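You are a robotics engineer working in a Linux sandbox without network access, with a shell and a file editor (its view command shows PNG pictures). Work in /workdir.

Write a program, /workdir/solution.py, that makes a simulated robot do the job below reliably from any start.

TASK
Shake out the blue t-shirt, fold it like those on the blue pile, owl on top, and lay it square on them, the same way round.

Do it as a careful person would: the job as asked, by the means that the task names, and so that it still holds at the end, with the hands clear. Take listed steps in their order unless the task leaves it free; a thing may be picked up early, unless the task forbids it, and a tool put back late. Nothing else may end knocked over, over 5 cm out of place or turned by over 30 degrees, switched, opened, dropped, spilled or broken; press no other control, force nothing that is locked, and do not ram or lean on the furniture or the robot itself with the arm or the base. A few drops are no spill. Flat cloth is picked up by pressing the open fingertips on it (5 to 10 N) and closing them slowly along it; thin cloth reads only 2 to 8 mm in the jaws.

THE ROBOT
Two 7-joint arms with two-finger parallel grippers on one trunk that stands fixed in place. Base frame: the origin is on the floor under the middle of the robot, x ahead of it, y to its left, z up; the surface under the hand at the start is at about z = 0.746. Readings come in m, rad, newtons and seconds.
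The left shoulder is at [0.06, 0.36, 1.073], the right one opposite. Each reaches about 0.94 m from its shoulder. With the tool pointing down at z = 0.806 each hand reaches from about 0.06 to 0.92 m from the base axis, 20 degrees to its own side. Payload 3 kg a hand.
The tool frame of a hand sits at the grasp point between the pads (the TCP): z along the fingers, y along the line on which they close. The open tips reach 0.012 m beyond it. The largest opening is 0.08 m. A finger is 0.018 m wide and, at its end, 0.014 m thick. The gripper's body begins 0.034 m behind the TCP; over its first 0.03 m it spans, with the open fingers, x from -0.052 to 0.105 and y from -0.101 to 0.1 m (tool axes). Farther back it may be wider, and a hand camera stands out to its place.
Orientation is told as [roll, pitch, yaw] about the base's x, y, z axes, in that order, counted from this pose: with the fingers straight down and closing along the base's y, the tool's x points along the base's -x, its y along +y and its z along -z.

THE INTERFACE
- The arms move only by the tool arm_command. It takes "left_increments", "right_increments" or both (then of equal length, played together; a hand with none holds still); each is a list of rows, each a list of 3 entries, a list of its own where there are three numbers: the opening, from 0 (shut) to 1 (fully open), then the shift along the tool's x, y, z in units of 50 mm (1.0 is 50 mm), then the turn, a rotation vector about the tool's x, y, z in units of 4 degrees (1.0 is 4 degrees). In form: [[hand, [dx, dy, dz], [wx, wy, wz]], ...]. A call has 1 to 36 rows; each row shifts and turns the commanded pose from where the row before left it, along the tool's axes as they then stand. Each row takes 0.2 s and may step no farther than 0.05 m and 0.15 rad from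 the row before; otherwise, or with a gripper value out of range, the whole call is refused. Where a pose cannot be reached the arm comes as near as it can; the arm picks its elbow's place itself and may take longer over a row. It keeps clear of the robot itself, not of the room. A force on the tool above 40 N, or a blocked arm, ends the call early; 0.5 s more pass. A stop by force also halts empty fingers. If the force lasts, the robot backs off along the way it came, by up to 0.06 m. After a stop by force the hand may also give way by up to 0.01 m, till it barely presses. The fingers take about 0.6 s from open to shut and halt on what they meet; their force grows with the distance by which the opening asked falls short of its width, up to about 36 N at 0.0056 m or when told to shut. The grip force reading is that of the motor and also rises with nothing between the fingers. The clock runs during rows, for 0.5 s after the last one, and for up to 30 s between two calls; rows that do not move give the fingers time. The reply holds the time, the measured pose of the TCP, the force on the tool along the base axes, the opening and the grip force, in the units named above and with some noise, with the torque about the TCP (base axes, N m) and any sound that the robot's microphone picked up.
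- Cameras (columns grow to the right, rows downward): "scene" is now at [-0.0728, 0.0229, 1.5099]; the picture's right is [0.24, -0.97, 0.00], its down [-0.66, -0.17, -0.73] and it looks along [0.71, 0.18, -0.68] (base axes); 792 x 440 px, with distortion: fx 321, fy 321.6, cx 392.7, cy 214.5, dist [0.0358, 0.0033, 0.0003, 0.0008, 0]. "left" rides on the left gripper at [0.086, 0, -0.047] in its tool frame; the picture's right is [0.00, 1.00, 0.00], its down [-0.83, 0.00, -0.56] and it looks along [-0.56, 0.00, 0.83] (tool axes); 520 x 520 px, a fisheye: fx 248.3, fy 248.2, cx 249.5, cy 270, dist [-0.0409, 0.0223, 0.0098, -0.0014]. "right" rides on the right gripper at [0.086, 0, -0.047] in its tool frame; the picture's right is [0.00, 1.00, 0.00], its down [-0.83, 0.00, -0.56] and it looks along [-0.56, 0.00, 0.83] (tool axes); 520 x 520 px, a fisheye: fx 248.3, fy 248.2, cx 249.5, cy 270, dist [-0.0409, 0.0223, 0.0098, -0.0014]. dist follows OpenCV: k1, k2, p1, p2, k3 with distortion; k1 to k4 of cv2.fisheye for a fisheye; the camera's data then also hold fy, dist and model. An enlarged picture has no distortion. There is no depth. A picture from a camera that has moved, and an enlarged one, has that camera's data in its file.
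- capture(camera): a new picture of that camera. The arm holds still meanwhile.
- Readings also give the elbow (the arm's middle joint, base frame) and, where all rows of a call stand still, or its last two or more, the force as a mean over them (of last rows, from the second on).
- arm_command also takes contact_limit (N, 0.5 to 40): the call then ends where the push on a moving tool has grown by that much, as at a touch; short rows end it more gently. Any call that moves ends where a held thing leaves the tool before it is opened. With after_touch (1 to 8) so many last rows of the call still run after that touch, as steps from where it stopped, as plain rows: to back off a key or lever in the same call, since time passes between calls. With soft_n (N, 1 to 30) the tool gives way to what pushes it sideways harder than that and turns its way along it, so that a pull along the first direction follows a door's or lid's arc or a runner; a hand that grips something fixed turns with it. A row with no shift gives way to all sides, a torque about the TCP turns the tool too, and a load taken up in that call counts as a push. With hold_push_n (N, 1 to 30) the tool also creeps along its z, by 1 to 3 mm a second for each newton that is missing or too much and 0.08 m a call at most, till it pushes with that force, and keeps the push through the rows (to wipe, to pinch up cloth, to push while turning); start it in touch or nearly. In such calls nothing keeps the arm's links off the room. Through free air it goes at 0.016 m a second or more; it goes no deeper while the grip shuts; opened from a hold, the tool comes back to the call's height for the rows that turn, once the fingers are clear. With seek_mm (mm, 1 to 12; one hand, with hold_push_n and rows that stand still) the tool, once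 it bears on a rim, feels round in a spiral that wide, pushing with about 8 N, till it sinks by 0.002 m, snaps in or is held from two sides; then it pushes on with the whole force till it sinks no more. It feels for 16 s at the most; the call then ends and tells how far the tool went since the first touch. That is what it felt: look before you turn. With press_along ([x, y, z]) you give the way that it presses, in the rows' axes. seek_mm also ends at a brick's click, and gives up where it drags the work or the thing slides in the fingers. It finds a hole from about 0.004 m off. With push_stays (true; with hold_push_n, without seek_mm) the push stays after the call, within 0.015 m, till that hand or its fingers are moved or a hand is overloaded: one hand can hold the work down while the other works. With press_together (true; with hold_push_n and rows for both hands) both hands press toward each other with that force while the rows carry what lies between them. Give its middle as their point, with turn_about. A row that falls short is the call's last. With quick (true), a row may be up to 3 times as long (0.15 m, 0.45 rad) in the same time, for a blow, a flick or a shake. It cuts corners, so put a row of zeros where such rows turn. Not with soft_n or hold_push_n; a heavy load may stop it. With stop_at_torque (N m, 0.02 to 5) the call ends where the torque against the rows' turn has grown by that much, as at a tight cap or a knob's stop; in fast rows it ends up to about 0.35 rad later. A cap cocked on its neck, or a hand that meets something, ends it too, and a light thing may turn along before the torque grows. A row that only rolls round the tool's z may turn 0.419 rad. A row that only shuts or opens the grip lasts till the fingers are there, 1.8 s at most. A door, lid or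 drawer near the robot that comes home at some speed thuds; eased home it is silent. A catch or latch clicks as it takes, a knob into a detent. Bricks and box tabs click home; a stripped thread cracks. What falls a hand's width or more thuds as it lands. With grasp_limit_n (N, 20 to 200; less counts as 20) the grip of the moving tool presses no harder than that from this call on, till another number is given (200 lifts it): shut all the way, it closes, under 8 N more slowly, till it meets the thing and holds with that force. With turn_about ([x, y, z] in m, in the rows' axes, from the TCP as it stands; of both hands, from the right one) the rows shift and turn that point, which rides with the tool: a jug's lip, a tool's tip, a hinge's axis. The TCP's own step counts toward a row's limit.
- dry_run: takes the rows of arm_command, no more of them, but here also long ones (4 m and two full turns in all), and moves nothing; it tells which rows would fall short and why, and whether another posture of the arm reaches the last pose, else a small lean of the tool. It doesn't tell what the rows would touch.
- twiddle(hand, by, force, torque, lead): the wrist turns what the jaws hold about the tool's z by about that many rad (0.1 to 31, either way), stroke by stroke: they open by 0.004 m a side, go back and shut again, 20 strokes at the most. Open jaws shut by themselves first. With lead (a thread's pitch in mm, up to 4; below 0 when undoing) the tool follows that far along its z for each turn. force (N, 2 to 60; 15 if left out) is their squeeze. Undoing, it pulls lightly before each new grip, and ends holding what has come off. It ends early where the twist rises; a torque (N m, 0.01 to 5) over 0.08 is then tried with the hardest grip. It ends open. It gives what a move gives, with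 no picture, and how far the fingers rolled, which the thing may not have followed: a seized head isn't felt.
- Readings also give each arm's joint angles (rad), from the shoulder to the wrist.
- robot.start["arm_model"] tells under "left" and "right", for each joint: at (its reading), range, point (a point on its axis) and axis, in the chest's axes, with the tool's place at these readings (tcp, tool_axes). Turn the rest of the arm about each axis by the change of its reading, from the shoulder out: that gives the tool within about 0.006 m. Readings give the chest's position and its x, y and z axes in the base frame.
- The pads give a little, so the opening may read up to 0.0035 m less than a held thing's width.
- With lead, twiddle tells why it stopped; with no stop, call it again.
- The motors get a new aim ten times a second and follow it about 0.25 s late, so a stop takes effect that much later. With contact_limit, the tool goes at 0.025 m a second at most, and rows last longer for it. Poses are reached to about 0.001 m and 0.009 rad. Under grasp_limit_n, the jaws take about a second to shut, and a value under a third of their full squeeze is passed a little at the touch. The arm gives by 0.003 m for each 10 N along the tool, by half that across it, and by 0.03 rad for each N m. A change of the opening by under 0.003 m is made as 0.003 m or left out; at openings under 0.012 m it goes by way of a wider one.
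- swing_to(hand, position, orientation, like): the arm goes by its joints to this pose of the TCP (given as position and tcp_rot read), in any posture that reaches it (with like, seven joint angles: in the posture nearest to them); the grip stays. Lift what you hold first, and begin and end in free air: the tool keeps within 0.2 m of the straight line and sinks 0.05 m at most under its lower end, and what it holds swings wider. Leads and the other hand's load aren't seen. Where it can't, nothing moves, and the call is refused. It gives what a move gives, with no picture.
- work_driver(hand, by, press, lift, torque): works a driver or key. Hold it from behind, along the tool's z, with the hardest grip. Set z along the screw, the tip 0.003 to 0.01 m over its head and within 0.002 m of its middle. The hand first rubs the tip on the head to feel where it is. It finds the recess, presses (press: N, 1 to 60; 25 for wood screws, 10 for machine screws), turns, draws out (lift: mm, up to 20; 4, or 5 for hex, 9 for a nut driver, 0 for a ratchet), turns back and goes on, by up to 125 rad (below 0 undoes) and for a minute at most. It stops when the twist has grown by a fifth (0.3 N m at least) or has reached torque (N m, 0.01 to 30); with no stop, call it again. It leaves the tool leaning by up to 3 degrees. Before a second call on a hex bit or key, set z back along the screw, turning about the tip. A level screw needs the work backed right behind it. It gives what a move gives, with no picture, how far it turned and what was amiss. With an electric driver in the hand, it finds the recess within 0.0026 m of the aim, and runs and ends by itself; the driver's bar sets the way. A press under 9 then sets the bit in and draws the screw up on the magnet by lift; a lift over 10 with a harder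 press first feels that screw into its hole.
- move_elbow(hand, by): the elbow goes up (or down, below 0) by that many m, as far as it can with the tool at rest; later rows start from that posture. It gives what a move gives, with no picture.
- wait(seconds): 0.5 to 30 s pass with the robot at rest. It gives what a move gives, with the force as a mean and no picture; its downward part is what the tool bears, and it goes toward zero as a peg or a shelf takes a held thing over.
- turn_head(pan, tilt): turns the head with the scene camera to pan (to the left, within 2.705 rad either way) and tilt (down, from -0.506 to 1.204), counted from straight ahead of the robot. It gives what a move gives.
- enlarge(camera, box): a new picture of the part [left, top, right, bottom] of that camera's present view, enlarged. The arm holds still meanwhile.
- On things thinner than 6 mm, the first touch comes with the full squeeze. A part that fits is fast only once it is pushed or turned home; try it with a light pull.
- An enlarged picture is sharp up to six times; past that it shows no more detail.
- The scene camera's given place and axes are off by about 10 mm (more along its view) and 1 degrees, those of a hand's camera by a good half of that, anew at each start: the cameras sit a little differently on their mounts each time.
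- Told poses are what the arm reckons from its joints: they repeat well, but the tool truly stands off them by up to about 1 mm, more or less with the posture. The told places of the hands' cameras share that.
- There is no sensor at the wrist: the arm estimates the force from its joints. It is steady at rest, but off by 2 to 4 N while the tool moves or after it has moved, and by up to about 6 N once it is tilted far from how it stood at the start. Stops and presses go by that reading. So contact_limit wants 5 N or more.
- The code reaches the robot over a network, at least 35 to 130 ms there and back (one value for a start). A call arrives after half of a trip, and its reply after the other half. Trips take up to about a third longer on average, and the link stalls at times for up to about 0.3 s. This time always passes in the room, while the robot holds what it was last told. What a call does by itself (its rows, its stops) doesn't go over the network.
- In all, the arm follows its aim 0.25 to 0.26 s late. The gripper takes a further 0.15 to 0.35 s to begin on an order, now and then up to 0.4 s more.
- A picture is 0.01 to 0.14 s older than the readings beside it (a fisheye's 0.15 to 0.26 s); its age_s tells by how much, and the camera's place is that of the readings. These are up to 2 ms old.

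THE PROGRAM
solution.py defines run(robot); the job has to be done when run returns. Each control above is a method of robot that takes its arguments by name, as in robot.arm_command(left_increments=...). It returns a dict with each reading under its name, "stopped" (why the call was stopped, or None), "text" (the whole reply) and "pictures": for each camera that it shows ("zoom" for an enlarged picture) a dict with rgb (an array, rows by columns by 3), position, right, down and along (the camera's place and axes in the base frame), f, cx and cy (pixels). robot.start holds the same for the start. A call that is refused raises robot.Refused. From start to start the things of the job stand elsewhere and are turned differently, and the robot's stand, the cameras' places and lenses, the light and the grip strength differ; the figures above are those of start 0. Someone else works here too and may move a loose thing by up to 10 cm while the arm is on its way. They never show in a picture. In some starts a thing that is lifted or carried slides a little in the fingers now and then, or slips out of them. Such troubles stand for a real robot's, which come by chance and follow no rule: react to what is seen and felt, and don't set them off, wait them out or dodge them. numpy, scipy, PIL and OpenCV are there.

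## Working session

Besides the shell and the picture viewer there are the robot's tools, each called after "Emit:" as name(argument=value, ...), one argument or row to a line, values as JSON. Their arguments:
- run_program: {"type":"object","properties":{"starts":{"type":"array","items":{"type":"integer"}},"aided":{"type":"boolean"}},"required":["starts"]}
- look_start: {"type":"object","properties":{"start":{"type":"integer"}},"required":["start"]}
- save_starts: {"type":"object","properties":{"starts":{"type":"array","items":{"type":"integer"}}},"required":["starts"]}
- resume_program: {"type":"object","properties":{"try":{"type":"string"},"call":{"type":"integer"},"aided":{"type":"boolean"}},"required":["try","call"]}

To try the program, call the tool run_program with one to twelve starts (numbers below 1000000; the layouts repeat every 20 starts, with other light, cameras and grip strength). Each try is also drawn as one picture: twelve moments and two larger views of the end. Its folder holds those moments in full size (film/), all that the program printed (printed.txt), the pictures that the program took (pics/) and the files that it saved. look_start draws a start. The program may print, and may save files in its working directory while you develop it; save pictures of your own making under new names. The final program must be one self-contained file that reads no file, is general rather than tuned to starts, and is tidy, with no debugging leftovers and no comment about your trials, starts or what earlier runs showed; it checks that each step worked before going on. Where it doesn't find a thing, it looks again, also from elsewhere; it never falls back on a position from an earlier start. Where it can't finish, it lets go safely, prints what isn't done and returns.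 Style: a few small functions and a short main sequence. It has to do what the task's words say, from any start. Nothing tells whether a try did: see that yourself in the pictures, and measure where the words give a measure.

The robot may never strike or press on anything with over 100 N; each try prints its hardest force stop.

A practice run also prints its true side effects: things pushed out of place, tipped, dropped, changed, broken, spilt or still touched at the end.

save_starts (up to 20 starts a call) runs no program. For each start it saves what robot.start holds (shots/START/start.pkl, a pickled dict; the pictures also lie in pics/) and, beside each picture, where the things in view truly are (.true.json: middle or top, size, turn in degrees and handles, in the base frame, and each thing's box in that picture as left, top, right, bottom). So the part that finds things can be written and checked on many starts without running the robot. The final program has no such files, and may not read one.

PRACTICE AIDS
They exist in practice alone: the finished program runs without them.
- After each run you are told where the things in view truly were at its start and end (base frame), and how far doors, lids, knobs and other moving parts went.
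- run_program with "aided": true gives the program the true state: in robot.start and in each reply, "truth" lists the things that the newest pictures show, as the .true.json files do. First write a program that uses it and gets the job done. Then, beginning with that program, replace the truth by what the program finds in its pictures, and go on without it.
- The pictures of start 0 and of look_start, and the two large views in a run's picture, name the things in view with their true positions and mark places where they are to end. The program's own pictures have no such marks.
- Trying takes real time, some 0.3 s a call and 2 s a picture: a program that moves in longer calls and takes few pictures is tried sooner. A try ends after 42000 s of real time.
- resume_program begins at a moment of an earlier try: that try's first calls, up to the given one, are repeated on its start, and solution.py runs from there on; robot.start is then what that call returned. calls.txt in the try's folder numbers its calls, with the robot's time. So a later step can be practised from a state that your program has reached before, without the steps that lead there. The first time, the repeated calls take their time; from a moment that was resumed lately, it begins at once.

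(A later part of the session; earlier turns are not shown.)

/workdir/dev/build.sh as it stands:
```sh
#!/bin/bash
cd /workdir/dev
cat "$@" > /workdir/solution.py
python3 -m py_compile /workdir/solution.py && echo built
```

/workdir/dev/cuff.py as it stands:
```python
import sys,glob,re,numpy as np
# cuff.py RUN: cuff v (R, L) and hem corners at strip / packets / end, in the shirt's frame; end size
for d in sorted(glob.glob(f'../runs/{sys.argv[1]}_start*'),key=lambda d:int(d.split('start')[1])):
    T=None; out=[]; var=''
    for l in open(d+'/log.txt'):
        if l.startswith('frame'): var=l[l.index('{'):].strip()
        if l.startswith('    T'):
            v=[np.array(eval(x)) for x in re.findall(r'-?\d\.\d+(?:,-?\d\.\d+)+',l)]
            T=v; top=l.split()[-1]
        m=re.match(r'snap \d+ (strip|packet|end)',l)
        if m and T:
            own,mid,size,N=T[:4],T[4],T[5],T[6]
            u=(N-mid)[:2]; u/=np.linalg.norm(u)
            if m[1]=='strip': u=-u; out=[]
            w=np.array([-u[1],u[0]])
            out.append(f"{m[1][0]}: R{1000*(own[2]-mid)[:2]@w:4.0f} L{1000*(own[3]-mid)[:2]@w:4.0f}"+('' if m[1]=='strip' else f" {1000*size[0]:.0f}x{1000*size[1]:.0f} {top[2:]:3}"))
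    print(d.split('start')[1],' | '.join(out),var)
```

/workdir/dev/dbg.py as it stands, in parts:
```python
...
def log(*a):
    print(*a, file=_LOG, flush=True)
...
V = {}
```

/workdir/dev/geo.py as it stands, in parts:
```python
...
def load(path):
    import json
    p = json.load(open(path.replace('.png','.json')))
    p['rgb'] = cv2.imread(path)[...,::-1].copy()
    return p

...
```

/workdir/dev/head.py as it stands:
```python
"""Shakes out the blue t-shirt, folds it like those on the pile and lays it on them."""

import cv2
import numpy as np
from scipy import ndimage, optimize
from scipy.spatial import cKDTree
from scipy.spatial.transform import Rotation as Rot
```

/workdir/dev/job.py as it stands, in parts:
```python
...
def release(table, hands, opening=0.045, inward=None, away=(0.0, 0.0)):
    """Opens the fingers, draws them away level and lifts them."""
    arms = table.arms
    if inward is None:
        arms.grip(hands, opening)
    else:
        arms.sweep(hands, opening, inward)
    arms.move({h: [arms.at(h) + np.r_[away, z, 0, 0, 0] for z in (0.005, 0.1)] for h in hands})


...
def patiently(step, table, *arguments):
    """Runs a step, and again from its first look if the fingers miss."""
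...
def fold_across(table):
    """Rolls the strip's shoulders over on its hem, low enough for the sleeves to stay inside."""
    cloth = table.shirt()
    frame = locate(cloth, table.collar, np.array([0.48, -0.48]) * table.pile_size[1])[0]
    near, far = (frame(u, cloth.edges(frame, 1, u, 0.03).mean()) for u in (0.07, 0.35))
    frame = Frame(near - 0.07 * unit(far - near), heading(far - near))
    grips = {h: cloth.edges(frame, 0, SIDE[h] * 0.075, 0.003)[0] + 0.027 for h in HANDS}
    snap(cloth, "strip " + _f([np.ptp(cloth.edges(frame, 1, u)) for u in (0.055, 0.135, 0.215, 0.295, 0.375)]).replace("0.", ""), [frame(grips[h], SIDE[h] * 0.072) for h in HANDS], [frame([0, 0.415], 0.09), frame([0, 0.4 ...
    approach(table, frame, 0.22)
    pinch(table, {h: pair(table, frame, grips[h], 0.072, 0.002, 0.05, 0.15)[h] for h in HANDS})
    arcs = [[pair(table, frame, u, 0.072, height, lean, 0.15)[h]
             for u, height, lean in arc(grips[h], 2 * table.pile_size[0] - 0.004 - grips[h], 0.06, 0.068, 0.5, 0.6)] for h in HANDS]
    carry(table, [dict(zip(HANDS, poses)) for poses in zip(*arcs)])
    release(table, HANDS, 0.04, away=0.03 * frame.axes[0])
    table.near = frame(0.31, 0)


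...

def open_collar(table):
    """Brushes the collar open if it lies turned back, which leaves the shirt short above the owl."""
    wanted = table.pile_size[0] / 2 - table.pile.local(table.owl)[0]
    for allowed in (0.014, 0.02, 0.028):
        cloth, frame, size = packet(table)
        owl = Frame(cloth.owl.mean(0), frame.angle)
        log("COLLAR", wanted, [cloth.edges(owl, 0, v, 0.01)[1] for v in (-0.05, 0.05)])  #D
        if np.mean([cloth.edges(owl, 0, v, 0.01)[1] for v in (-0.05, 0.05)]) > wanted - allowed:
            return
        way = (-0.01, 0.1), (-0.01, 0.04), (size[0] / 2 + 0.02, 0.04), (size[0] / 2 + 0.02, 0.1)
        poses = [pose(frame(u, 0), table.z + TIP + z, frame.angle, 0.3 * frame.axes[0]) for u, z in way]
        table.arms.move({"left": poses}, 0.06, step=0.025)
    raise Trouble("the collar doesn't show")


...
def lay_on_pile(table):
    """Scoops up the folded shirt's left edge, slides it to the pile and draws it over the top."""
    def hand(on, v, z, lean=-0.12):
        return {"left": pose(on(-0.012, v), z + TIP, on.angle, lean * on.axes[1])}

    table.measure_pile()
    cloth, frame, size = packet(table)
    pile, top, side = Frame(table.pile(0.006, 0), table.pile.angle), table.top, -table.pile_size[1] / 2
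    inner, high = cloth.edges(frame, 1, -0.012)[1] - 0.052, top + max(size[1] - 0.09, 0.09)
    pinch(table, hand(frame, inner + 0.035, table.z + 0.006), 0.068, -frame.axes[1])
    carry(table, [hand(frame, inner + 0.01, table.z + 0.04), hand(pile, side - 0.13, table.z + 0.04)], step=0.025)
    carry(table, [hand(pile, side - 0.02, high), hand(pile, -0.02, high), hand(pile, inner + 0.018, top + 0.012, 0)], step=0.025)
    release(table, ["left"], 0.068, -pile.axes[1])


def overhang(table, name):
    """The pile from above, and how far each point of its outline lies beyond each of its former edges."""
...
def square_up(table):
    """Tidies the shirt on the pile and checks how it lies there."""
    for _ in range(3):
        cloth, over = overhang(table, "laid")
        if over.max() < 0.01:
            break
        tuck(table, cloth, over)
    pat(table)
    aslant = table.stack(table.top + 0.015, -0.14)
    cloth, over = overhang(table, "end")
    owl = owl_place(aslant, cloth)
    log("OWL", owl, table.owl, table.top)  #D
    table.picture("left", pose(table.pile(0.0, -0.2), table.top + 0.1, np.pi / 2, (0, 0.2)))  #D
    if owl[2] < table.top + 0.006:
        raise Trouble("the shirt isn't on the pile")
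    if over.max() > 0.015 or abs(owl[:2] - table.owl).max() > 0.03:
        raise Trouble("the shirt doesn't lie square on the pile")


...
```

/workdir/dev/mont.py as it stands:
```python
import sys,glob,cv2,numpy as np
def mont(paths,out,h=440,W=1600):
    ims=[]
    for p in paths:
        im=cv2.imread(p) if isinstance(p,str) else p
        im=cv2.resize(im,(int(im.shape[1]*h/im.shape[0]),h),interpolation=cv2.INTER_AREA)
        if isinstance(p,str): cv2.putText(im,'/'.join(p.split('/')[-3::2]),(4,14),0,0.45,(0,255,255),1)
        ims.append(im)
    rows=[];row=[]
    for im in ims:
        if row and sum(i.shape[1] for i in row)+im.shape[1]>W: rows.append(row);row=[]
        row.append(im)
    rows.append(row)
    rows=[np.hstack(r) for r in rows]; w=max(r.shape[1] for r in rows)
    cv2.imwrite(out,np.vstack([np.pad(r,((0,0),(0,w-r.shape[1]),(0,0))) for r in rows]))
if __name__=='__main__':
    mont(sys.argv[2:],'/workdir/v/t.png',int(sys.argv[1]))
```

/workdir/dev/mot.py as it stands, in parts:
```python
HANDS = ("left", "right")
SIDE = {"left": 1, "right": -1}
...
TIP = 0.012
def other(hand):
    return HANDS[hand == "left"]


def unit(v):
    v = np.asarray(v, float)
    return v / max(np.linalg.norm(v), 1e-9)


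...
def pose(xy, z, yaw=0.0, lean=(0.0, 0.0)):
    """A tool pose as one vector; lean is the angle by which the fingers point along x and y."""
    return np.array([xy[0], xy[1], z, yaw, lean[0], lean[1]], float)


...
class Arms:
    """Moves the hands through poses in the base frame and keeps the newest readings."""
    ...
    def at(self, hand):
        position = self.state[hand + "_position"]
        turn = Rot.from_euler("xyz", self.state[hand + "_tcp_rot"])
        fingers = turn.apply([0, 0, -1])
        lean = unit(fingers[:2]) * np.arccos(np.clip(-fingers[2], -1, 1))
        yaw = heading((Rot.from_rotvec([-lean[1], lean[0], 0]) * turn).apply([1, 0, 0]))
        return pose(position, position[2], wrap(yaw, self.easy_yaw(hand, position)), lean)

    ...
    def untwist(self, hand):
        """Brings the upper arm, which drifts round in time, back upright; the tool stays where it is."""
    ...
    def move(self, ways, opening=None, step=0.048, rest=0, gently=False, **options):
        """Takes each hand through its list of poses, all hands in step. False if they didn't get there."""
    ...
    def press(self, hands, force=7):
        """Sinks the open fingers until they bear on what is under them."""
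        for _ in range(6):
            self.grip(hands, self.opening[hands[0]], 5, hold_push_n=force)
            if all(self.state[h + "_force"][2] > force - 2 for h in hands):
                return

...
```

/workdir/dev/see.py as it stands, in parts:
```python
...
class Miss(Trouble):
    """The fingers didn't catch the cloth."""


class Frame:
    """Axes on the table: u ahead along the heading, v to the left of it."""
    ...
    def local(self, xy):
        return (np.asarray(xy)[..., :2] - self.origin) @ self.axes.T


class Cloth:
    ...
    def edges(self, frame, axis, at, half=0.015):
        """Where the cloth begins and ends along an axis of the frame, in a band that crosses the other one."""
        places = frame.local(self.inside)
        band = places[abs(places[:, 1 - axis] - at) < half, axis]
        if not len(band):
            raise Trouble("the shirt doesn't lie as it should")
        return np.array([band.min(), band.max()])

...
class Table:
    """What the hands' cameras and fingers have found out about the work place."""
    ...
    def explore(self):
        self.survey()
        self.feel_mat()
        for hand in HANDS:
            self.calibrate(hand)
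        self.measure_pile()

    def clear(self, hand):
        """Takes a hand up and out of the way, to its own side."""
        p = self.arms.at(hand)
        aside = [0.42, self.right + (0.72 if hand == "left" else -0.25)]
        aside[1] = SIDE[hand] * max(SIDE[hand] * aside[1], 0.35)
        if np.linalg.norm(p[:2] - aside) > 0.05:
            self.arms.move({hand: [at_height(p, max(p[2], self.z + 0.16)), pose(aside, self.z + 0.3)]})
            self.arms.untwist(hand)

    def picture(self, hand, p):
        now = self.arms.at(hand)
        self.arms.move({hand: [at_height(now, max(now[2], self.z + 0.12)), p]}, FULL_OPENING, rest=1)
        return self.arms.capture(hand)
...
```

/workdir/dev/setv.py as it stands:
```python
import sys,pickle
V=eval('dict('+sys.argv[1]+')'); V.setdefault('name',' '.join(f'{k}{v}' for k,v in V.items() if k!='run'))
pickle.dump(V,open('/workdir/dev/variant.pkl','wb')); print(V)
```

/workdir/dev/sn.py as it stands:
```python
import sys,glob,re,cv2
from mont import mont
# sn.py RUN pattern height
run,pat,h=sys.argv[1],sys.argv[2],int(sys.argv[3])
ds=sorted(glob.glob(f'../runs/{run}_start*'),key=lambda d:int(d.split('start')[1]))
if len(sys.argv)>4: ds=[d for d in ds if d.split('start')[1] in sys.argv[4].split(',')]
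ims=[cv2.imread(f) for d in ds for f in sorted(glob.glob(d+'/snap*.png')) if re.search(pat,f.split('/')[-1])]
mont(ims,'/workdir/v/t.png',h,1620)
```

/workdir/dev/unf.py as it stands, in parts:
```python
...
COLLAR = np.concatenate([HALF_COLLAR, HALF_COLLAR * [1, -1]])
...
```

```bash
cd /workdir/dev && cp job.py job_044.py && cat > sumlog.sh <<'E'
for d in ../runs/$1_start*; do echo "${d##*start}: $(grep -E "MISS|TROUBLE|COLLAR|snap .* (flat|end|laid)|passed its limit" $d/log.txt | sed -E 's/snap [0-9]+ //; s/np.float64//g; s/([0-9]\.[0-9]{3})[0-9]+/\1/g; s/.*\[([0-9]+) arm.*limit at ([0-9]+).*/STOP#\1 \2N/; s/ o-?[0-9]+,/ o/' | tr '\n' '|')"; done
E
bash sumlog.sh 044; python3 cuff.py 044; python3 sn.py 044 '_end' 400
```

```text
120: flat 0.006|COLLAR 0.179 [(0.165), (0.165)]|laid 2,12,4,5 o17|laid 3,10,3,5 o16|laid 3,10,3,5 o16|end 5,13,2,7 o14|
121: flat 0.007|STOP#83 50N|MISS the fingers didn't catch the cloth|COLLAR 0.179 [(0.163), (0.163)]|STOP#135 53N|COLLAR 0.179 [(0.163), (0.163)]|laid 2,2,3,10 o11|end 3,2,5,10 o11|
122: flat 0.007|COLLAR 0.181 [(0.157), (0.160)]|COLLAR 0.181 [(0.156), (0.160)]|COLLAR 0.181 [(0.156), (0.160)]|laid 5,5,-3,-5 o6|end 5,5,-3,-7 o6|
123: flat 0.008|COLLAR 0.177 [(0.160), (0.161)]|COLLAR 0.177 [(0.160), (0.160)]|laid -3,2,4,14 o15|laid -2,5,4,8 o17|end -0,3,4,14 o14|
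124: flat 0.007|COLLAR 0.178 [(0.158), (0.161)]|COLLAR 0.178 [(0.157), (0.161)]|laid -1,9,4,25 o10|laid -1,8,3,20 o9|laid -1,8,3,14 o10|end -2,9,4,16 o9|TROUBLE the shirt doesn't lie square on the pile|
125: flat 0.008|COLLAR 0.178 [(0.164), (0.160)]|COLLAR 0.178 [(0.162), (0.156)]|laid 4,10,2,0 o20|end 4,12,2,0 o21|
126: flat 0.006|COLLAR 0.179 [(0.154), (0.163)]|COLLAR 0.179 [(0.153), (0.162)]|COLLAR 0.179 [(0.153), (0.162)]|laid -2,4,1,1 o13|end -1,5,2,1 o12|
127: flat 0.016|flat 0.007|COLLAR 0.179 [(0.171), (0.164)]|laid 9,8,0,-3 o4|end 10,8,0,-3 o3|
129: flat 0.006|COLLAR 0.180 [(0.166), (0.161)]|COLLAR 0.180 [(0.166), (0.161)]|laid -0,-2,3,16 o3|laid 1,-0,3,7 o5|end 4,-0,3,11 o3|
134: flat 0.007|COLLAR 0.178 [(0.165), (0.159)]|COLLAR 0.178 [(0.163), (0.157)]|laid 4,5,-9,23 o5|laid 5,6,-9,13 o5|laid 5,6,-9,10 o5|end 7,6,-8,11 o4|
136: flat 0.018|flat 0.007|COLLAR 0.177 [(0.162), (0.160)]|COLLAR 0.177 [(0.162), (0.160)]|laid -0,-2,-11,-1 o7|end 1,0,-7,0 o4|
137: flat 0.014|flat 0.006|COLLAR 0.178 [(0.155), (0.160)]|COLLAR 0.178 [(0.154), (0.161)]|COLLAR 0.178 [(0.155), (0.160)]|laid -7,-5,1,6 o7|end -3,-4,2,7 o5|
120 s: R  46 L -47 | p: R  37 L -45 222x165 784 | p: R  37 L -46 186x212 782 | p: R  37 L -46 186x212 782 | e: R  36 L -40 185x215 817 {}
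121 s: R  42 L  47 | p: R  14 L  39 214x170 78  | p: R  15 L  38 186x209 777 | p: R  15 L  38 186x209 777 | p: R  15 L  38 186x209 777 | e: R  -2 L  44 174x214 82  {}
122 s: R  38 L  -1 | p: R  59 L  11 191x153 813 | p: R  44 L   9 184x212 778 | p: R  44 L   9 184x212 778 | p: R  44 L   9 184x212 778 | p: R  44 L   9 184x212 778 | e: R  49 L  11 184x219 816 {}
123 s: R  25 L -30 | p: R  24 L -27 175x198 782 | p: R  23 L -30 176x190 78  | p: R  23 L -30 176x190 779 | p: R  23 L -30 176x190 779 | e: R  11 L -30 205x196 817 {}
124 s: R -46 L   7 | p: R -44 L  16 203x164 784 | p: R -42 L  19 178x201 783 | p: R -42 L  19 178x201 783 | p: R -42 L  19 178x201 783 | e: R -67 L   0 200x203 816 {}
125 s: R  18 L -68 | p: R  41 L -67 187x220 779 | p: R  38 L -68 188x214 775 | p: R  38 L -68 188x214 775 | p: R  38 L -68 188x214 775 | e: R  24 L -61 186x219 815 {}
126 s: R  26 L   9 | p: R -22 L  15 202x162 785 | p: R -22 L  15 183x195 782 | p: R -21 L  16 183x195 781 | p: R -21 L  16 183x195 781 | p: R -21 L  16 183x195 781 | e: R -35 L  11 185x210 819 {}
127 s: R  71 L -32 | p: R  61 L -36 177x233 784 | p: R  59 L -37 178x228 78  | p: R  59 L -37 178x228 78  | e: R  56 L -38 175x233 817 {}
129 s: R -61 L -54 | p: R -58 L -55 176x218 779 | p: R -57 L -55 177x207 778 | p: R -57 L -55 177x207 778 | p: R -57 L -55 177x207 778 | e: R -73 L -43 215x204 819 {}
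134 s: R  -2 L  -4 | p: R  10 L   8 172x206 781 | p: R   8 L   7 180x195 779 | p: R   8 L   7 180x195 779 | p: R   8 L   7 180x195 779 | e: R -41 L -24 174x198 813 {}
136 s: R  44 L  11 | p: R  36 L  13 202x156 786 | p: R  35 L  11 176x199 784 | p: R  36 L  12 176x199 784 | p: R  36 L  12 176x199 784 | e: R  40 L   9 172x211 818 {}
137 s: R  37 L  -3 | p: R  32 L   4 179x168 82  | p: R  25 L  -1 175x194 778 | p: R  25 L  -1 175x194 778 | p: R  25 L  -1 175x194 778 | p: R  25 L  -1 175x194 778 | e: R  11 L -13 176x206 82  {}
```

View /workdir/v/t.png

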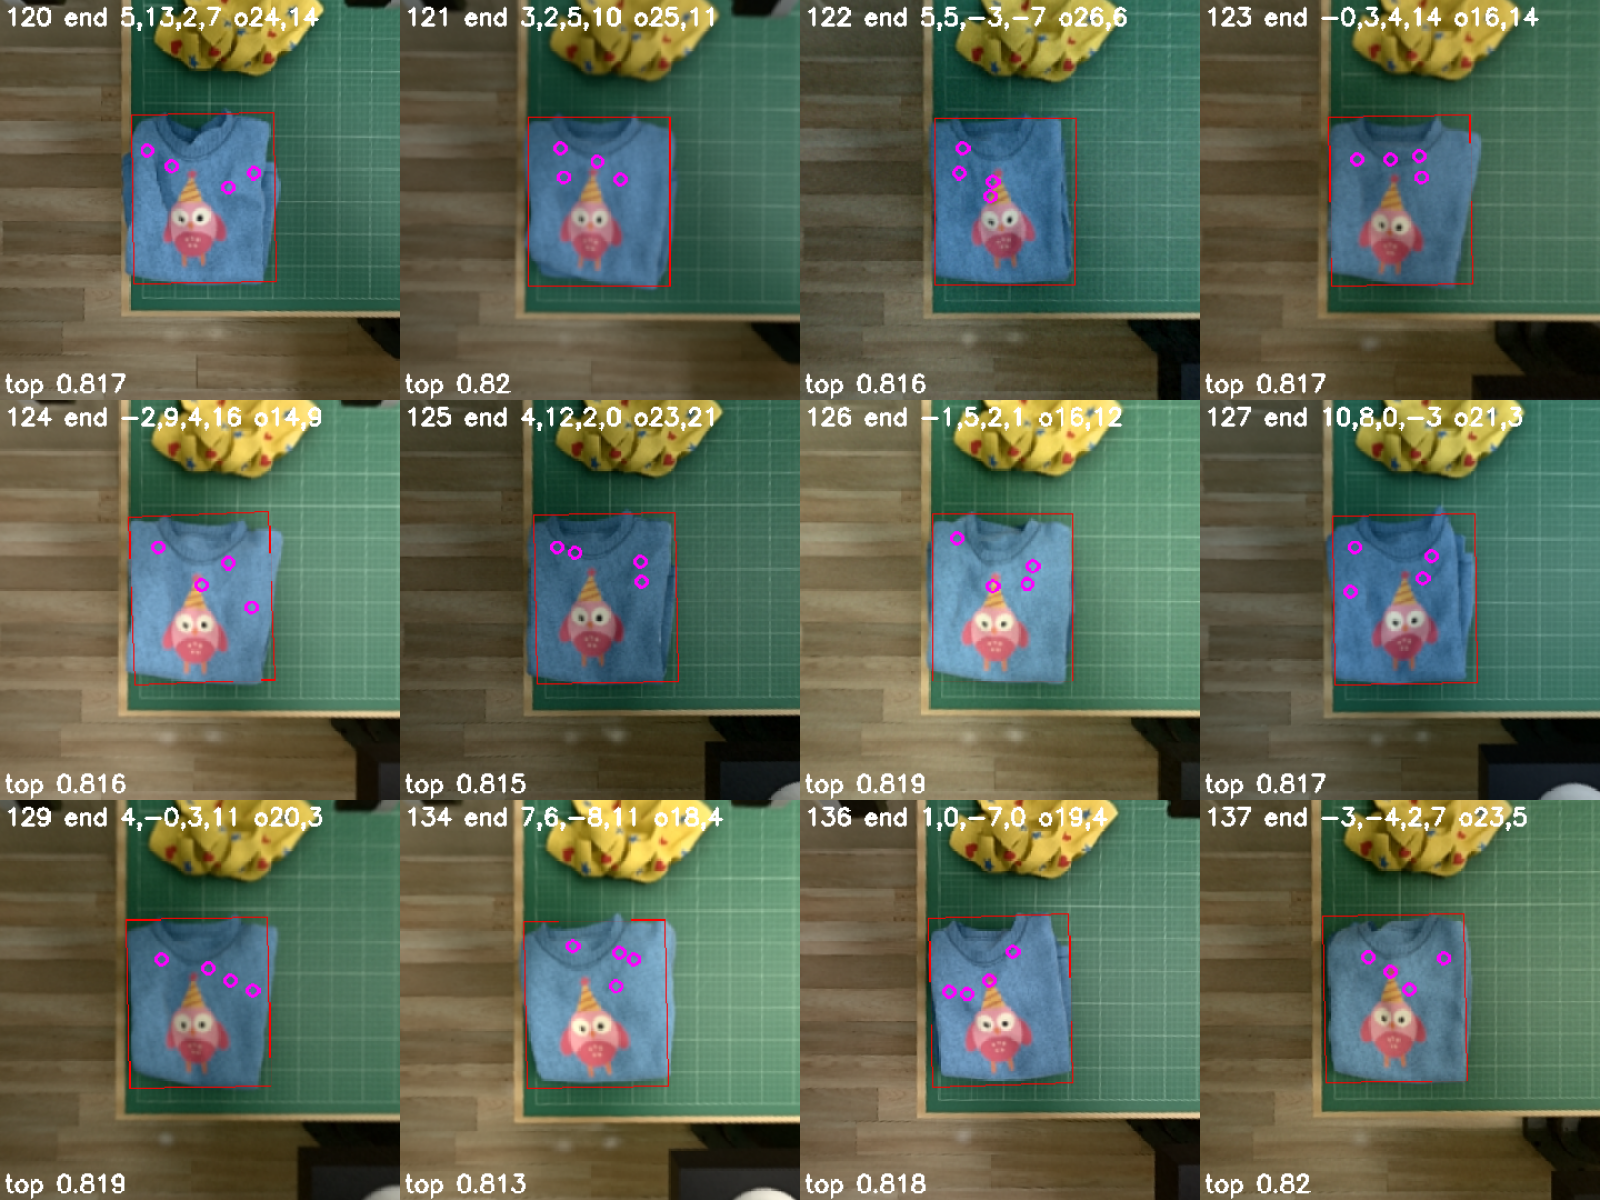

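```bash
cd /workdir/dev && grep -v "^    T" ../runs/044_start121/log.txt | awk '/^\[79 /,/^\[88 /' | sed 's/the force on the tool passed its limit//; s/(the readings are from after the stop); the commanded//' | cut -c1-200; echo; grep -v "^    T" ../runs/044_start121/log.txt | awk '/^\[130 /,/^\[139 /' | sed 's/the force on the tool passed its limit//; s/(the readings are from after the stop); the commanded//' | cut -c1-200; python3 sn.py 044 'flat|side|strip|packet|laid' 200 121,124
```

```text
[79 arm 1s t=171]  l:0.597,0.226,1.141 -0.00,-0.30,-0.00 F-3,1,-2 w79.9 e1.37 q0.3,0.2,-0.1
[80 cap 1s t=171] taken
snap 8 side-1.0 0.244
[81 arm 5s t=175]  l:0.397,0.066,0.765 -0.18,0.00,0.00 F-3,1,0 w34.9 e1.33 q0.6,0.4,0.1
[82 arm 24s t=176]  l:0.398,0.066,0.756 -0.18,0.01,0.01 F-9,3,26 w35.1 e1.32 q0.6,0.4,0.1
[83 arm 17s t=177] stopped in row 1 (left hand):  at 50 N  l:0.398,0.066,0.756 -0.18,0.01,0.01 F-2,0,-1 w24.1 e1.32 q0.6,0.4,0.1
grab [24.1]
MISS the fingers didn't catch the cloth
[84 arm 29s t=178]  l:0.398,0.065,0.756 -0.18,0.01,0.01 F-1,0,0 w45.1 e1.32 q0.6,0.4,0.1 r:0.419,-0.350,1.043 0.00,0.00,-0.00 F0,-0,-0 w45.4 e1.38 q0.3,-0.6,-0.2
[85 arm 20s t=180]  l:0.398,0.066,0.855 -0.18,0.01,0.00 F-2,-1,-0 w45.2 e1.38 q0.5,0.1,0.2 r:0.420,-0.350,1.142 0.00,0.00,-0.00 F1,-1,-1 w45.4 e1.37 q0.3,-0.6,-0.2
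[86 arm 2s t=182]  l:0.598,0.224,1.143 -0.00,-0.30,0.00 F-2,0,-1 w79.9 e1.37 q0.2,0.2,-0.0
[87 cap 1s t=182] taken
snap 9 side-1.0 0.232
[88 arm 9s t=187]  l:0.398,0.067,0.767 -0.14,-0.00,0.00 F-2,1,-3 w34.9 e1.33 q0.5,0.4,0.1

[130 arm 0s t=271]  r:0.325,0.141,0.894 1.59,-0.01,0.15 F1,-0,-0 w54.7 e1.34 q0.2,0.4,0.9
[131 mov 0s t=272]  r:0.325,0.141,0.894 1.59,-0.01,0.15 F1,-0,-0 w54.7 e1.34 q0.2,0.4,0.9
[132 swi 1s t=274]  r:0.325,0.142,0.895 1.59,-0.01,0.15 F2,-0,-0 w54.7 e1.35 q0.8,0.3,0.3
[133 arm 3s t=278]  l:0.486,0.216,1.041 -0.00,-0.30,0.01 F-2,0,-2 w79.7 e1.40 q-0.3,-0.1,0.6
[134 cap 1s t=278] taken
snap 14 packet 0.229,0.189 0.93
COLLAR 0.1799443171692578 [np.float64(0.16342775775870802), np.float64(0.16392664085297157)]
[135 arm 3s t=283] stopped in row 10 (left hand):  at 53 N (the readings are from after the stop) (hand on the  l:0.429,0.216,0.888 0.12,0.15,-0.04 F-2,-0,-2 w59.6 e1.39 q1.4,-0.2,-1.2
[136 arm 2s t=287]  r:0.421,-0.349,1.041 0.00,-0.01,0.00 F0,1,-0 w54.7 e1.39 q0.1,-0.5,-0.1
[137 arm 1s t=289]  l:0.480,0.218,1.042 0.00,-0.30,0.00 F-2,-1,-1 w79.7 e1.38 q1.6,-0.4,-1.2
[138 cap 1s t=289] taken
[139 swi 1s t=291]  l:0.480,0.218,1.042 -0.00,-0.29,0.01 F-2,2,0 w79.7 e1.40 q0.6,-0.1,-0.3
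```

View /workdir/v/t.png

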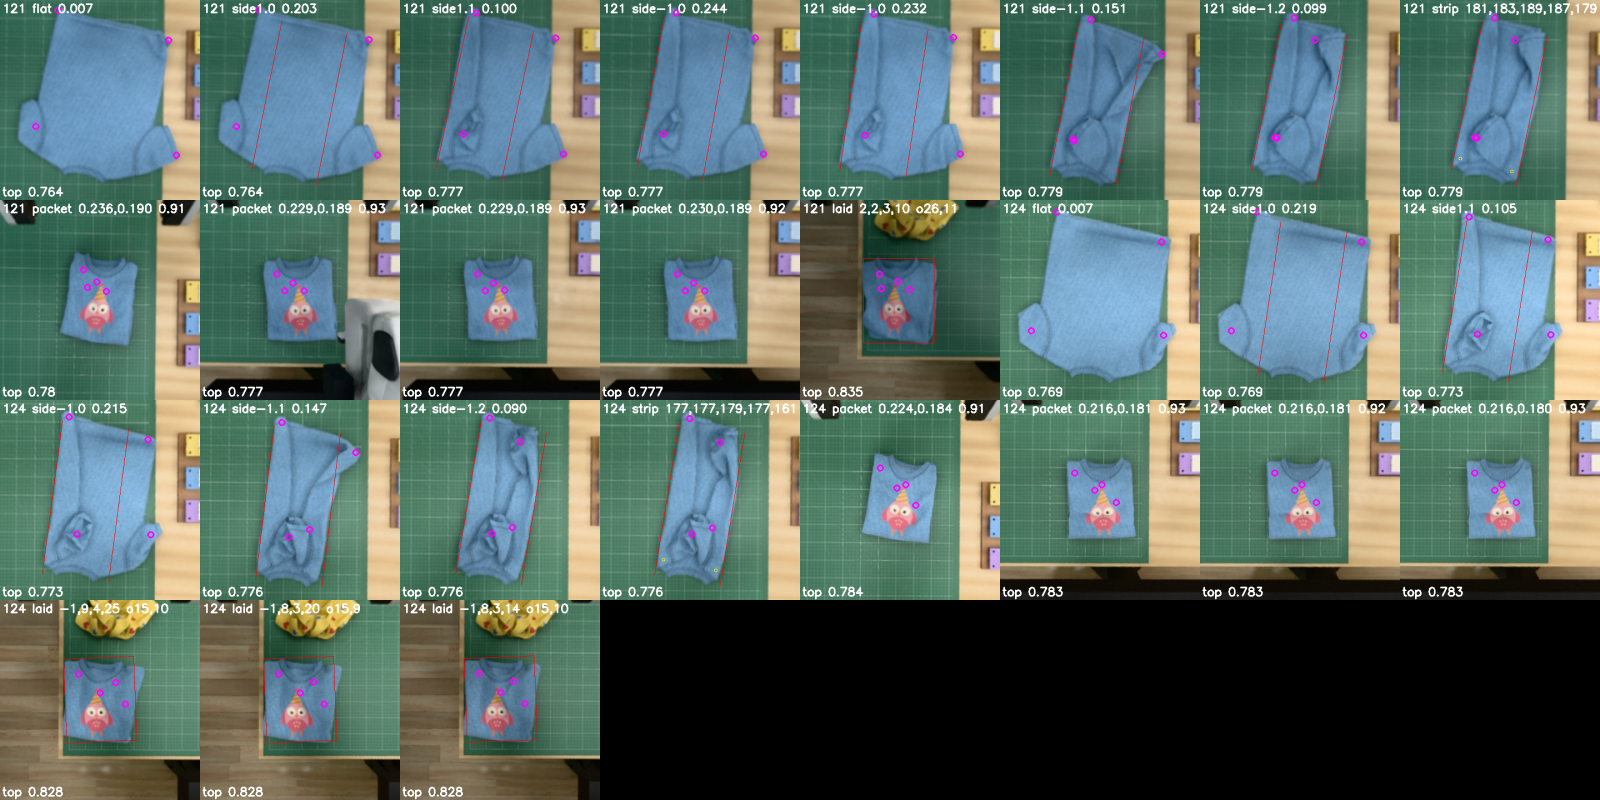

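```bash
cd /workdir/dev && grep -v "^    T" ../runs/044_start121/log.txt | awk '/^\[120 /,/^\[132 /' | cut -c1-260; grep -c " mov " ../runs/0{35,44}_start*/log.txt | grep -v ":0"; grep -h -B1 " mov " ../runs/0{35,44}_start*/log.txt | cut -c1-220 | head -30; ls ../runs/044_start121
```

```text
[120 arm 46s t=254]  l:0.586,0.329,0.763 -1.71,-0.01,-0.14 F-4,1,4 w55.0 e1.30 q-0.3,0.6,0.3 r:0.564,0.187,0.766 1.43,0.02,0.15 F2,-2,3 w55.4 e1.16 q0.4,1.1,0.6
[121 arm 54s t=256]  l:0.587,0.330,0.762 -1.71,-0.01,-0.15 F-4,2,6 w54.7 e1.30 q-0.3,0.6,0.3 r:0.564,0.187,0.764 1.43,0.03,0.15 F0,-2,6 w55.4 e1.16 q0.4,1.1,0.6
[122 arm 204s t=262]  l:0.588,0.329,0.762 -1.71,-0.01,-0.15 F-1,0,7 w7.8 e1.30 q-0.3,0.6,0.3 r:0.565,0.188,0.765 1.43,0.02,0.15 F2,-1,6 w7.8 e1.16 q0.4,1.1,0.6
grab [7.8, 7.8]
[123 arm 88s t=264]  l:0.322,0.289,0.768 -1.55,-0.13,-0.12 F-0,-1,-3 w7.6 e1.37 q-0.5,0.2,0.6 r:0.325,0.141,0.768 1.58,-0.01,0.15 F3,1,3 w7.4 e1.27 q0.4,0.7,0.6
[124 arm 42s t=266]  l:0.322,0.289,0.768 -1.56,-0.13,-0.11 F-2,1,-0 w54.5 e1.37 q-0.4,0.2,0.6 r:0.325,0.142,0.767 1.59,-0.01,0.15 F1,-1,2 w54.7 e1.27 q0.4,0.7,0.6
[125 arm 27s t=267]  l:0.322,0.289,0.868 -1.55,-0.22,-0.10 F-1,1,-2 w54.6 e1.39 q-0.5,-0.4,0.8 r:0.326,0.141,0.866 1.59,-0.01,0.15 F0,-0,0 w54.7 e1.32 q0.2,0.5,0.8
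[126 arm 1s t=268]  r:0.325,0.141,0.894 1.59,-0.01,0.15 F1,-1,-1 w54.7 e1.34 q0.2,0.4,0.9
[127 mov 1s t=269]  r:0.325,0.141,0.894 1.59,-0.01,0.15 F1,-0,-0 w54.7 e1.34 q0.2,0.4,0.9
[128 arm 0s t=269]  r:0.325,0.141,0.894 1.59,-0.01,0.15 F1,-1,-0 w54.7 e1.34 q0.2,0.4,0.9
[129 mov 1s t=270]  r:0.325,0.141,0.894 1.59,-0.01,0.15 F1,-0,-0 w54.7 e1.34 q0.2,0.4,0.9
[130 arm 0s t=271]  r:0.325,0.141,0.894 1.59,-0.01,0.15 F1,-0,-0 w54.7 e1.34 q0.2,0.4,0.9
[131 mov 0s t=272]  r:0.325,0.141,0.894 1.59,-0.01,0.15 F1,-0,-0 w54.7 e1.34 q0.2,0.4,0.9
[132 swi 1s t=274]  r:0.325,0.142,0.895 1.59,-0.01,0.15 F2,-0,-0 w54.7 e1.35 q0.8,0.3,0.3
../runs/044_start121/log.txt:3
[126 arm 1s t=268]  r:0.325,0.141,0.894 1.59,-0.01,0.15 F1,-1,-1 w54.7 e1.34 q0.2,0.4,0.9
[127 mov 1s t=269]  r:0.325,0.141,0.894 1.59,-0.01,0.15 F1,-0,-0 w54.7 e1.34 q0.2,0.4,0.9
[128 arm 0s t=269]  r:0.325,0.141,0.894 1.59,-0.01,0.15 F1,-1,-0 w54.7 e1.34 q0.2,0.4,0.9
[129 mov 1s t=270]  r:0.325,0.141,0.894 1.59,-0.01,0.15 F1,-0,-0 w54.7 e1.34 q0.2,0.4,0.9
[130 arm 0s t=271]  r:0.325,0.141,0.894 1.59,-0.01,0.15 F1,-0,-0 w54.7 e1.34 q0.2,0.4,0.9
[131 mov 0s t=272]  r:0.325,0.141,0.894 1.59,-0.01,0.15 F1,-0,-0 w54.7 e1.34 q0.2,0.4,0.9
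calls.txt
film
film.png
log.txt
pics
printed.txt
snap01_pile.png
snap02_heap.png
snap03_heap.png
snap04_lay1.png
snap05_flat.png
snap06_side1.0.png
snap07_side1.1.png
snap08_side-1.0.png
snap09_side-1.0.png
snap10_side-1.1.png
snap11_side-1.2.png
snap12_strip.png
snap13_packet.png
snap14_packet.png
snap15_packet.png
snap16_pile.png
snap17_packet.png
snap18_laid.png
snap19_end.png
solution.py
state.pkl
```

```bash
cd /workdir/dev && python3 - <<'E'
def edit(f,pairs):
    s=open(f).read()
    for a,b in pairs:
        assert s.count(a)==1,a
        s=s.replace(a,b)
    open(f,'w').write(s)
edit('mot.py',[('''            if all(self.state[h + "_force"][2] > force - 2 for h in hands):''','''            if all(force - 2 < self.state[h + "_force"][2] < force + 8 for h in hands):''')])
edit('see.py',[('''    """The fingers didn't catch the cloth."""''','''    """A hand didn't get to its place or didn't catch the cloth, which still lies as before."""'''),
('''            self.arms.untwist(hand)

    def picture''','''            self.arms.untwist(hand)
        if np.linalg.norm(self.arms.at(hand)[:2] - aside) > 0.15:
            raise Miss(f"the {hand} hand didn't get out of the way")

    def picture''')])
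edit('job.py',[('''    """Opens the fingers, draws them away level and lifts them."""''','''    """Opens the fingers, draws them away level and lifts them; two hands also make room for each other."""'''),
('''    arms.move({h: [arms.at(h) + np.r_[away, z, 0, 0, 0] for z in (0.005, 0.1)] for h in hands})
''','''    between = (arms.at(hands[0]) - arms.at(hands[-1]))[:2]
    apart = unit(between) * max(0.3 - np.linalg.norm(between), 0) / 2
    arms.move({h: [arms.at(h) + np.r_[away + share * SIDE[h] * apart, z, 0, 0, 0]
                   for share, z in ((0, 0.005), (0, 0.06), (1, 0.11))] for h in hands})
'''),
("for allowed in (0.014, 0.02, 0.028):","for allowed in (0.027, 0.032, 0.036):"),
("    open_collar(table)\n","    patiently(open_collar, table)\n"),
('''    for hand in HANDS:
        table.clear(hand)
''',''),
('''        return {"left": pose(on(-0.012, v), z + TIP''','''        return {"left": pose(on(V.get("u", -0.012), v), z + TIP'''),
('''cloth.edges(frame, 1, -0.012)[1] - 0.052''','''cloth.edges(frame, 1, V.get("u", -0.012))[1] - 0.052'''),
])
E
cat > res.py <<'E'

def restore(robot):
    V.update(_pickle.load(open("/workdir/dev/variant.pkl", "rb")))
    table = Table.__new__(Table)
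    table.__dict__.update(_pickle.load(open(f"/workdir/runs/{V['run']}/state.pkl", "rb")))
    table.arms, table.pile = Arms(robot), Frame(*table.pile)
    log("frame", V)
    return table
E
cat > x45.py <<'E'

def run(robot):
    table = restore(robot)
    lay_on_pile(table)
    overhang(table, "u" + str(V.get("u")))
    table.picture("left", pose(table.pile(0.0, -0.2), table.top + 0.1, np.pi / 2, (0, 0.2)))
E
./build.sh head.py mot.py vis.py see.py unf.py dbg.py job.py res.py x45.py; python3 setv.py 'run="044_start124",u=0.008'; for s in 124 134; do grep -v "^    T" ../runs/044_start$s/log.txt | grep -B3 "snap .* pile" | tail -3 | cut -c1-100;  grep -v "^    T" ../runs/044_start$s/log.txt | grep -B2 "COLLAR" | tail -3 | cut -c1-100; done
```

```text
built
{'run': '044_start124', 'u': 0.008, 'name': 'u0.008'}
[138 arm 1s t=301]  l:0.477,0.772,1.102 0.00,-0.30,0.00 F-0,-0,-4 w80.1 e1.36 q-0.9,0.2,0.2
[139 cap 1s t=301] taken
snap 16 pile 0.221x0.183 0.7834
[133 swi 1s t=294]  l:0.482,0.123,1.043 -0.00,-0.30,-0.00 F1,1,-2 w80.1 e1.39 q-0.4,-0.0,0.9
snap 15 packet 0.216,0.181 0.92
COLLAR 0.17891086587436236 [np.float64(0.15741732995959495), np.float64(0.1614140667034749)]
[125 arm 1s t=276]  l:0.477,0.621,1.102 -0.00,-0.30,-0.00 F-2,-0,0 w79.8 e1.39 q-0.4,-0.0,-0.1
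[126 cap 1s t=276] taken
snap 14 pile 0.220x0.184 0.7825
[120 cap 1s t=269] taken
snap 13 packet 0.219,0.190 0.90
COLLAR 0.1782896559786373 [np.float64(0.16337437517420447), np.float64(0.15714278972904852)]
```

Emit:
resume_program(
  try="044_start124",
  call=133,
  aided=true,
)

```text
start 124: the program ran to its end; ended at 338 s after 24 calls; force stops 0; side effects: none; picture: runs/045_start124/film.png
truly, at the start (base frame, m): blue t-shirt middle [0.684, 0.168, 0.774], its own corners (two of the hem, then the upper outer ends) [[0.612, 0.134, 0.743], [0.677, 0.169, 0.743], [0.767, 0.095, 0.743], [0.605, 0.219, 0.743]], the middle of its top edge [0.77, 0.178, 0.747], 20% lying open; purple album page middle [0.524, -0.155, 0.756], turned -90.0 degrees; blue album page middle [0.612, -0.155, 0.756], turned -90.0 degrees; yellow album page middle [0.7, -0.155, 0.756], turned -90.0 degrees; spacer strip middle [0.662, -0.25, 0.755], turned -90.0 degrees; spacer strip middle [0.662, -0.3, 0.755], turned -90.0 degrees; album back cover middle [0.552, -0.35, 0.767], turned -90.0 degrees; spacer strip middle [0.662, -0.35, 0.755], turned -90.0 degrees
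truly, at the end (base frame, m): blue t-shirt middle [0.418, 0.773, 0.799], its own corners (two of the hem, then the upper outer ends) [[0.488, 0.848, 0.79], [0.463, 0.767, 0.796], [0.414, 0.727, 0.808], [0.444, 0.787, 0.794]], the middle of its top edge [0.523, 0.77, 0.785], 25% lying open; folded blue t-shirt middle [0.419, 0.771, 0.773], turned -89.0 degrees; folded blue t-shirt middle [0.429, 0.775, 0.752], turned -91.0 degrees; yellow napkin middle [0.662, 0.734, 0.766], its own corners [[0.687, 0.83, 0.768], [0.654, 0.729, 0.742], [0.716, 0.634, 0.742], [0.728, 0.8, 0.742]], 29% lying open; album back cover middle [0.552, -0.35, 0.767], turned -90.0 degrees; purple album page middle [0.524, -0.155, 0.756], turned -90.0 degrees; spacer strip middle [0.662, -0.35, 0.755], turned -90.0 degrees; spacer strip middle [0.662, -0.3, 0.755], turned -90.0 degrees; spacer strip middle [0.662, -0.25, 0.755], turned -90.0 degrees; blue album page middle [0.612, -0.155, 0.756], turned -90.0 degrees; yellow album page middle [0.7, -0.155, 0.756], turned -90.0 degrees
```

```bash
cd /workdir/dev; python3 setv.py 'run="044_start124",u=0.025'
```

```text
{'run': '044_start124', 'u': 0.025, 'name': 'u0.025'}
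```

Emit:
resume_program(
  try="044_start124",
  call=133,
  aided=true,
)

```text
start 124: the program ran to its end; ended at 337 s after 24 calls; force stops 0; side effects: none; picture: runs/046_start124/film.png
truly, at the start (base frame, m): blue t-shirt middle [0.684, 0.168, 0.774], its own corners (two of the hem, then the upper outer ends) [[0.612, 0.134, 0.743], [0.677, 0.169, 0.743], [0.767, 0.095, 0.743], [0.605, 0.219, 0.743]], the middle of its top edge [0.77, 0.178, 0.747], 20% lying open; purple album page middle [0.524, -0.155, 0.756], turned -90.0 degrees; blue album page middle [0.612, -0.155, 0.756], turned -90.0 degrees; yellow album page middle [0.7, -0.155, 0.756], turned -90.0 degrees; spacer strip middle [0.662, -0.25, 0.755], turned -90.0 degrees; spacer strip middle [0.662, -0.3, 0.755], turned -90.0 degrees; album back cover middle [0.552, -0.35, 0.767], turned -90.0 degrees; spacer strip middle [0.662, -0.35, 0.755], turned -90.0 degrees
truly, at the end (base frame, m): blue t-shirt middle [0.426, 0.771, 0.8], its own corners (two of the hem, then the upper outer ends) [[0.486, 0.85, 0.789], [0.47, 0.774, 0.798], [0.429, 0.727, 0.807], [0.449, 0.792, 0.792]], the middle of its top edge [0.533, 0.786, 0.79], 24% lying open; folded blue t-shirt middle [0.419, 0.772, 0.773], turned -88.0 degrees; folded blue t-shirt middle [0.429, 0.776, 0.752], turned -91.0 degrees; yellow napkin middle [0.662, 0.734, 0.766], its own corners [[0.687, 0.83, 0.768], [0.654, 0.729, 0.742], [0.716, 0.634, 0.742], [0.728, 0.8, 0.742]], 29% lying open; album back cover middle [0.552, -0.35, 0.767], turned -90.0 degrees; purple album page middle [0.524, -0.155, 0.756], turned -90.0 degrees; spacer strip middle [0.662, -0.35, 0.755], turned -90.0 degrees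; spacer strip middle [0.662, -0.3, 0.755], turned -90.0 degrees; spacer strip middle [0.662, -0.25, 0.755], turned -90.0 degrees; blue album page middle [0.612, -0.155, 0.756], turned -90.0 degrees; yellow album page middle [0.7, -0.155, 0.756], turned -90.0 degrees
```

```bash
cd /workdir/dev; cat > ev.py <<'E'
import sys,glob,cv2
from mont import mont
ims=[]
for r in sys.argv[1:]:
    ims+=[cv2.imread(sorted(glob.glob(f'../runs/{r}_start*/snap*.png'))[-1])[0:290,30:330]]
    ims+=[cv2.imread(sorted(glob.glob(f'../runs/{r}_start*/pics/*left.png'))[-1])[250:420,100:420]]
mont(ims,'/workdir/v/t.png',260,1640)
E
python3 ev.py 045 046; grep -h "snap .* u" ../runs/04[56]*/log.txt
```

```text
snap 3 u0.008 3,-1,-9,1 o23,-0
snap 3 u0.025 15,7,-9,14 o26,-9
```

View /workdir/v/t.png

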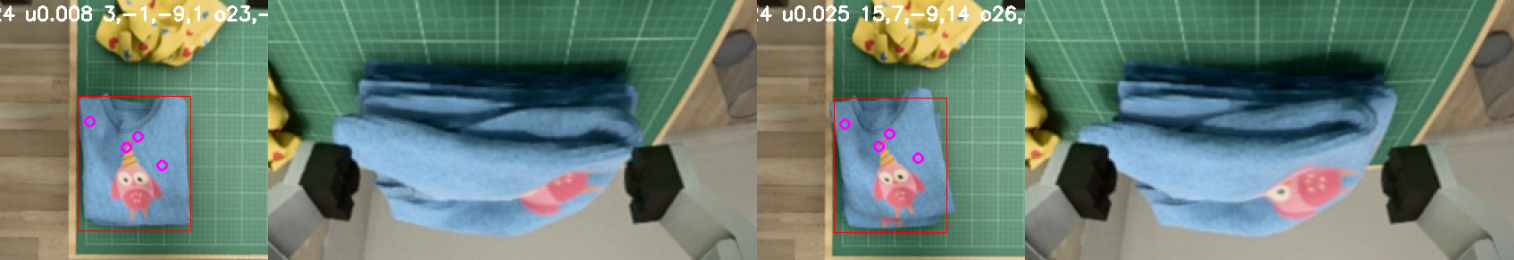

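```bash
cd /workdir/dev && python3 - <<'E'
def edit(f,pairs):
    s=open(f).read()
    for a,b in pairs:
        assert s.count(a)==1,a
        s=s.replace(a,b)
    open(f,'w').write(s)
edit('job.py',[('on(V.get("u", -0.012), v)','on(-0.002, v)'),('cloth.edges(frame, 1, V.get("u", -0.012))[1]','cloth.edges(frame, 1, 0)[1]'),
("table.pile(0.006, 0)","table.pile(0.004, 0)"),
("2 * table.pile_size[0] - 0.004 - grips[h]","2 * table.pile_size[0] + 0.006 - grips[h]"),
("if over.max() > 0.015 or abs(owl[:2] - table.owl).max() > 0.03:","if over.max() > 0.018 or (abs(table.pile.local(owl) - table.pile.local(table.owl)) > [0.04, 0.025]).any():"),
])
E
./build.sh head.py mot.py vis.py see.py unf.py dbg.py job.py
```

```text
built
```

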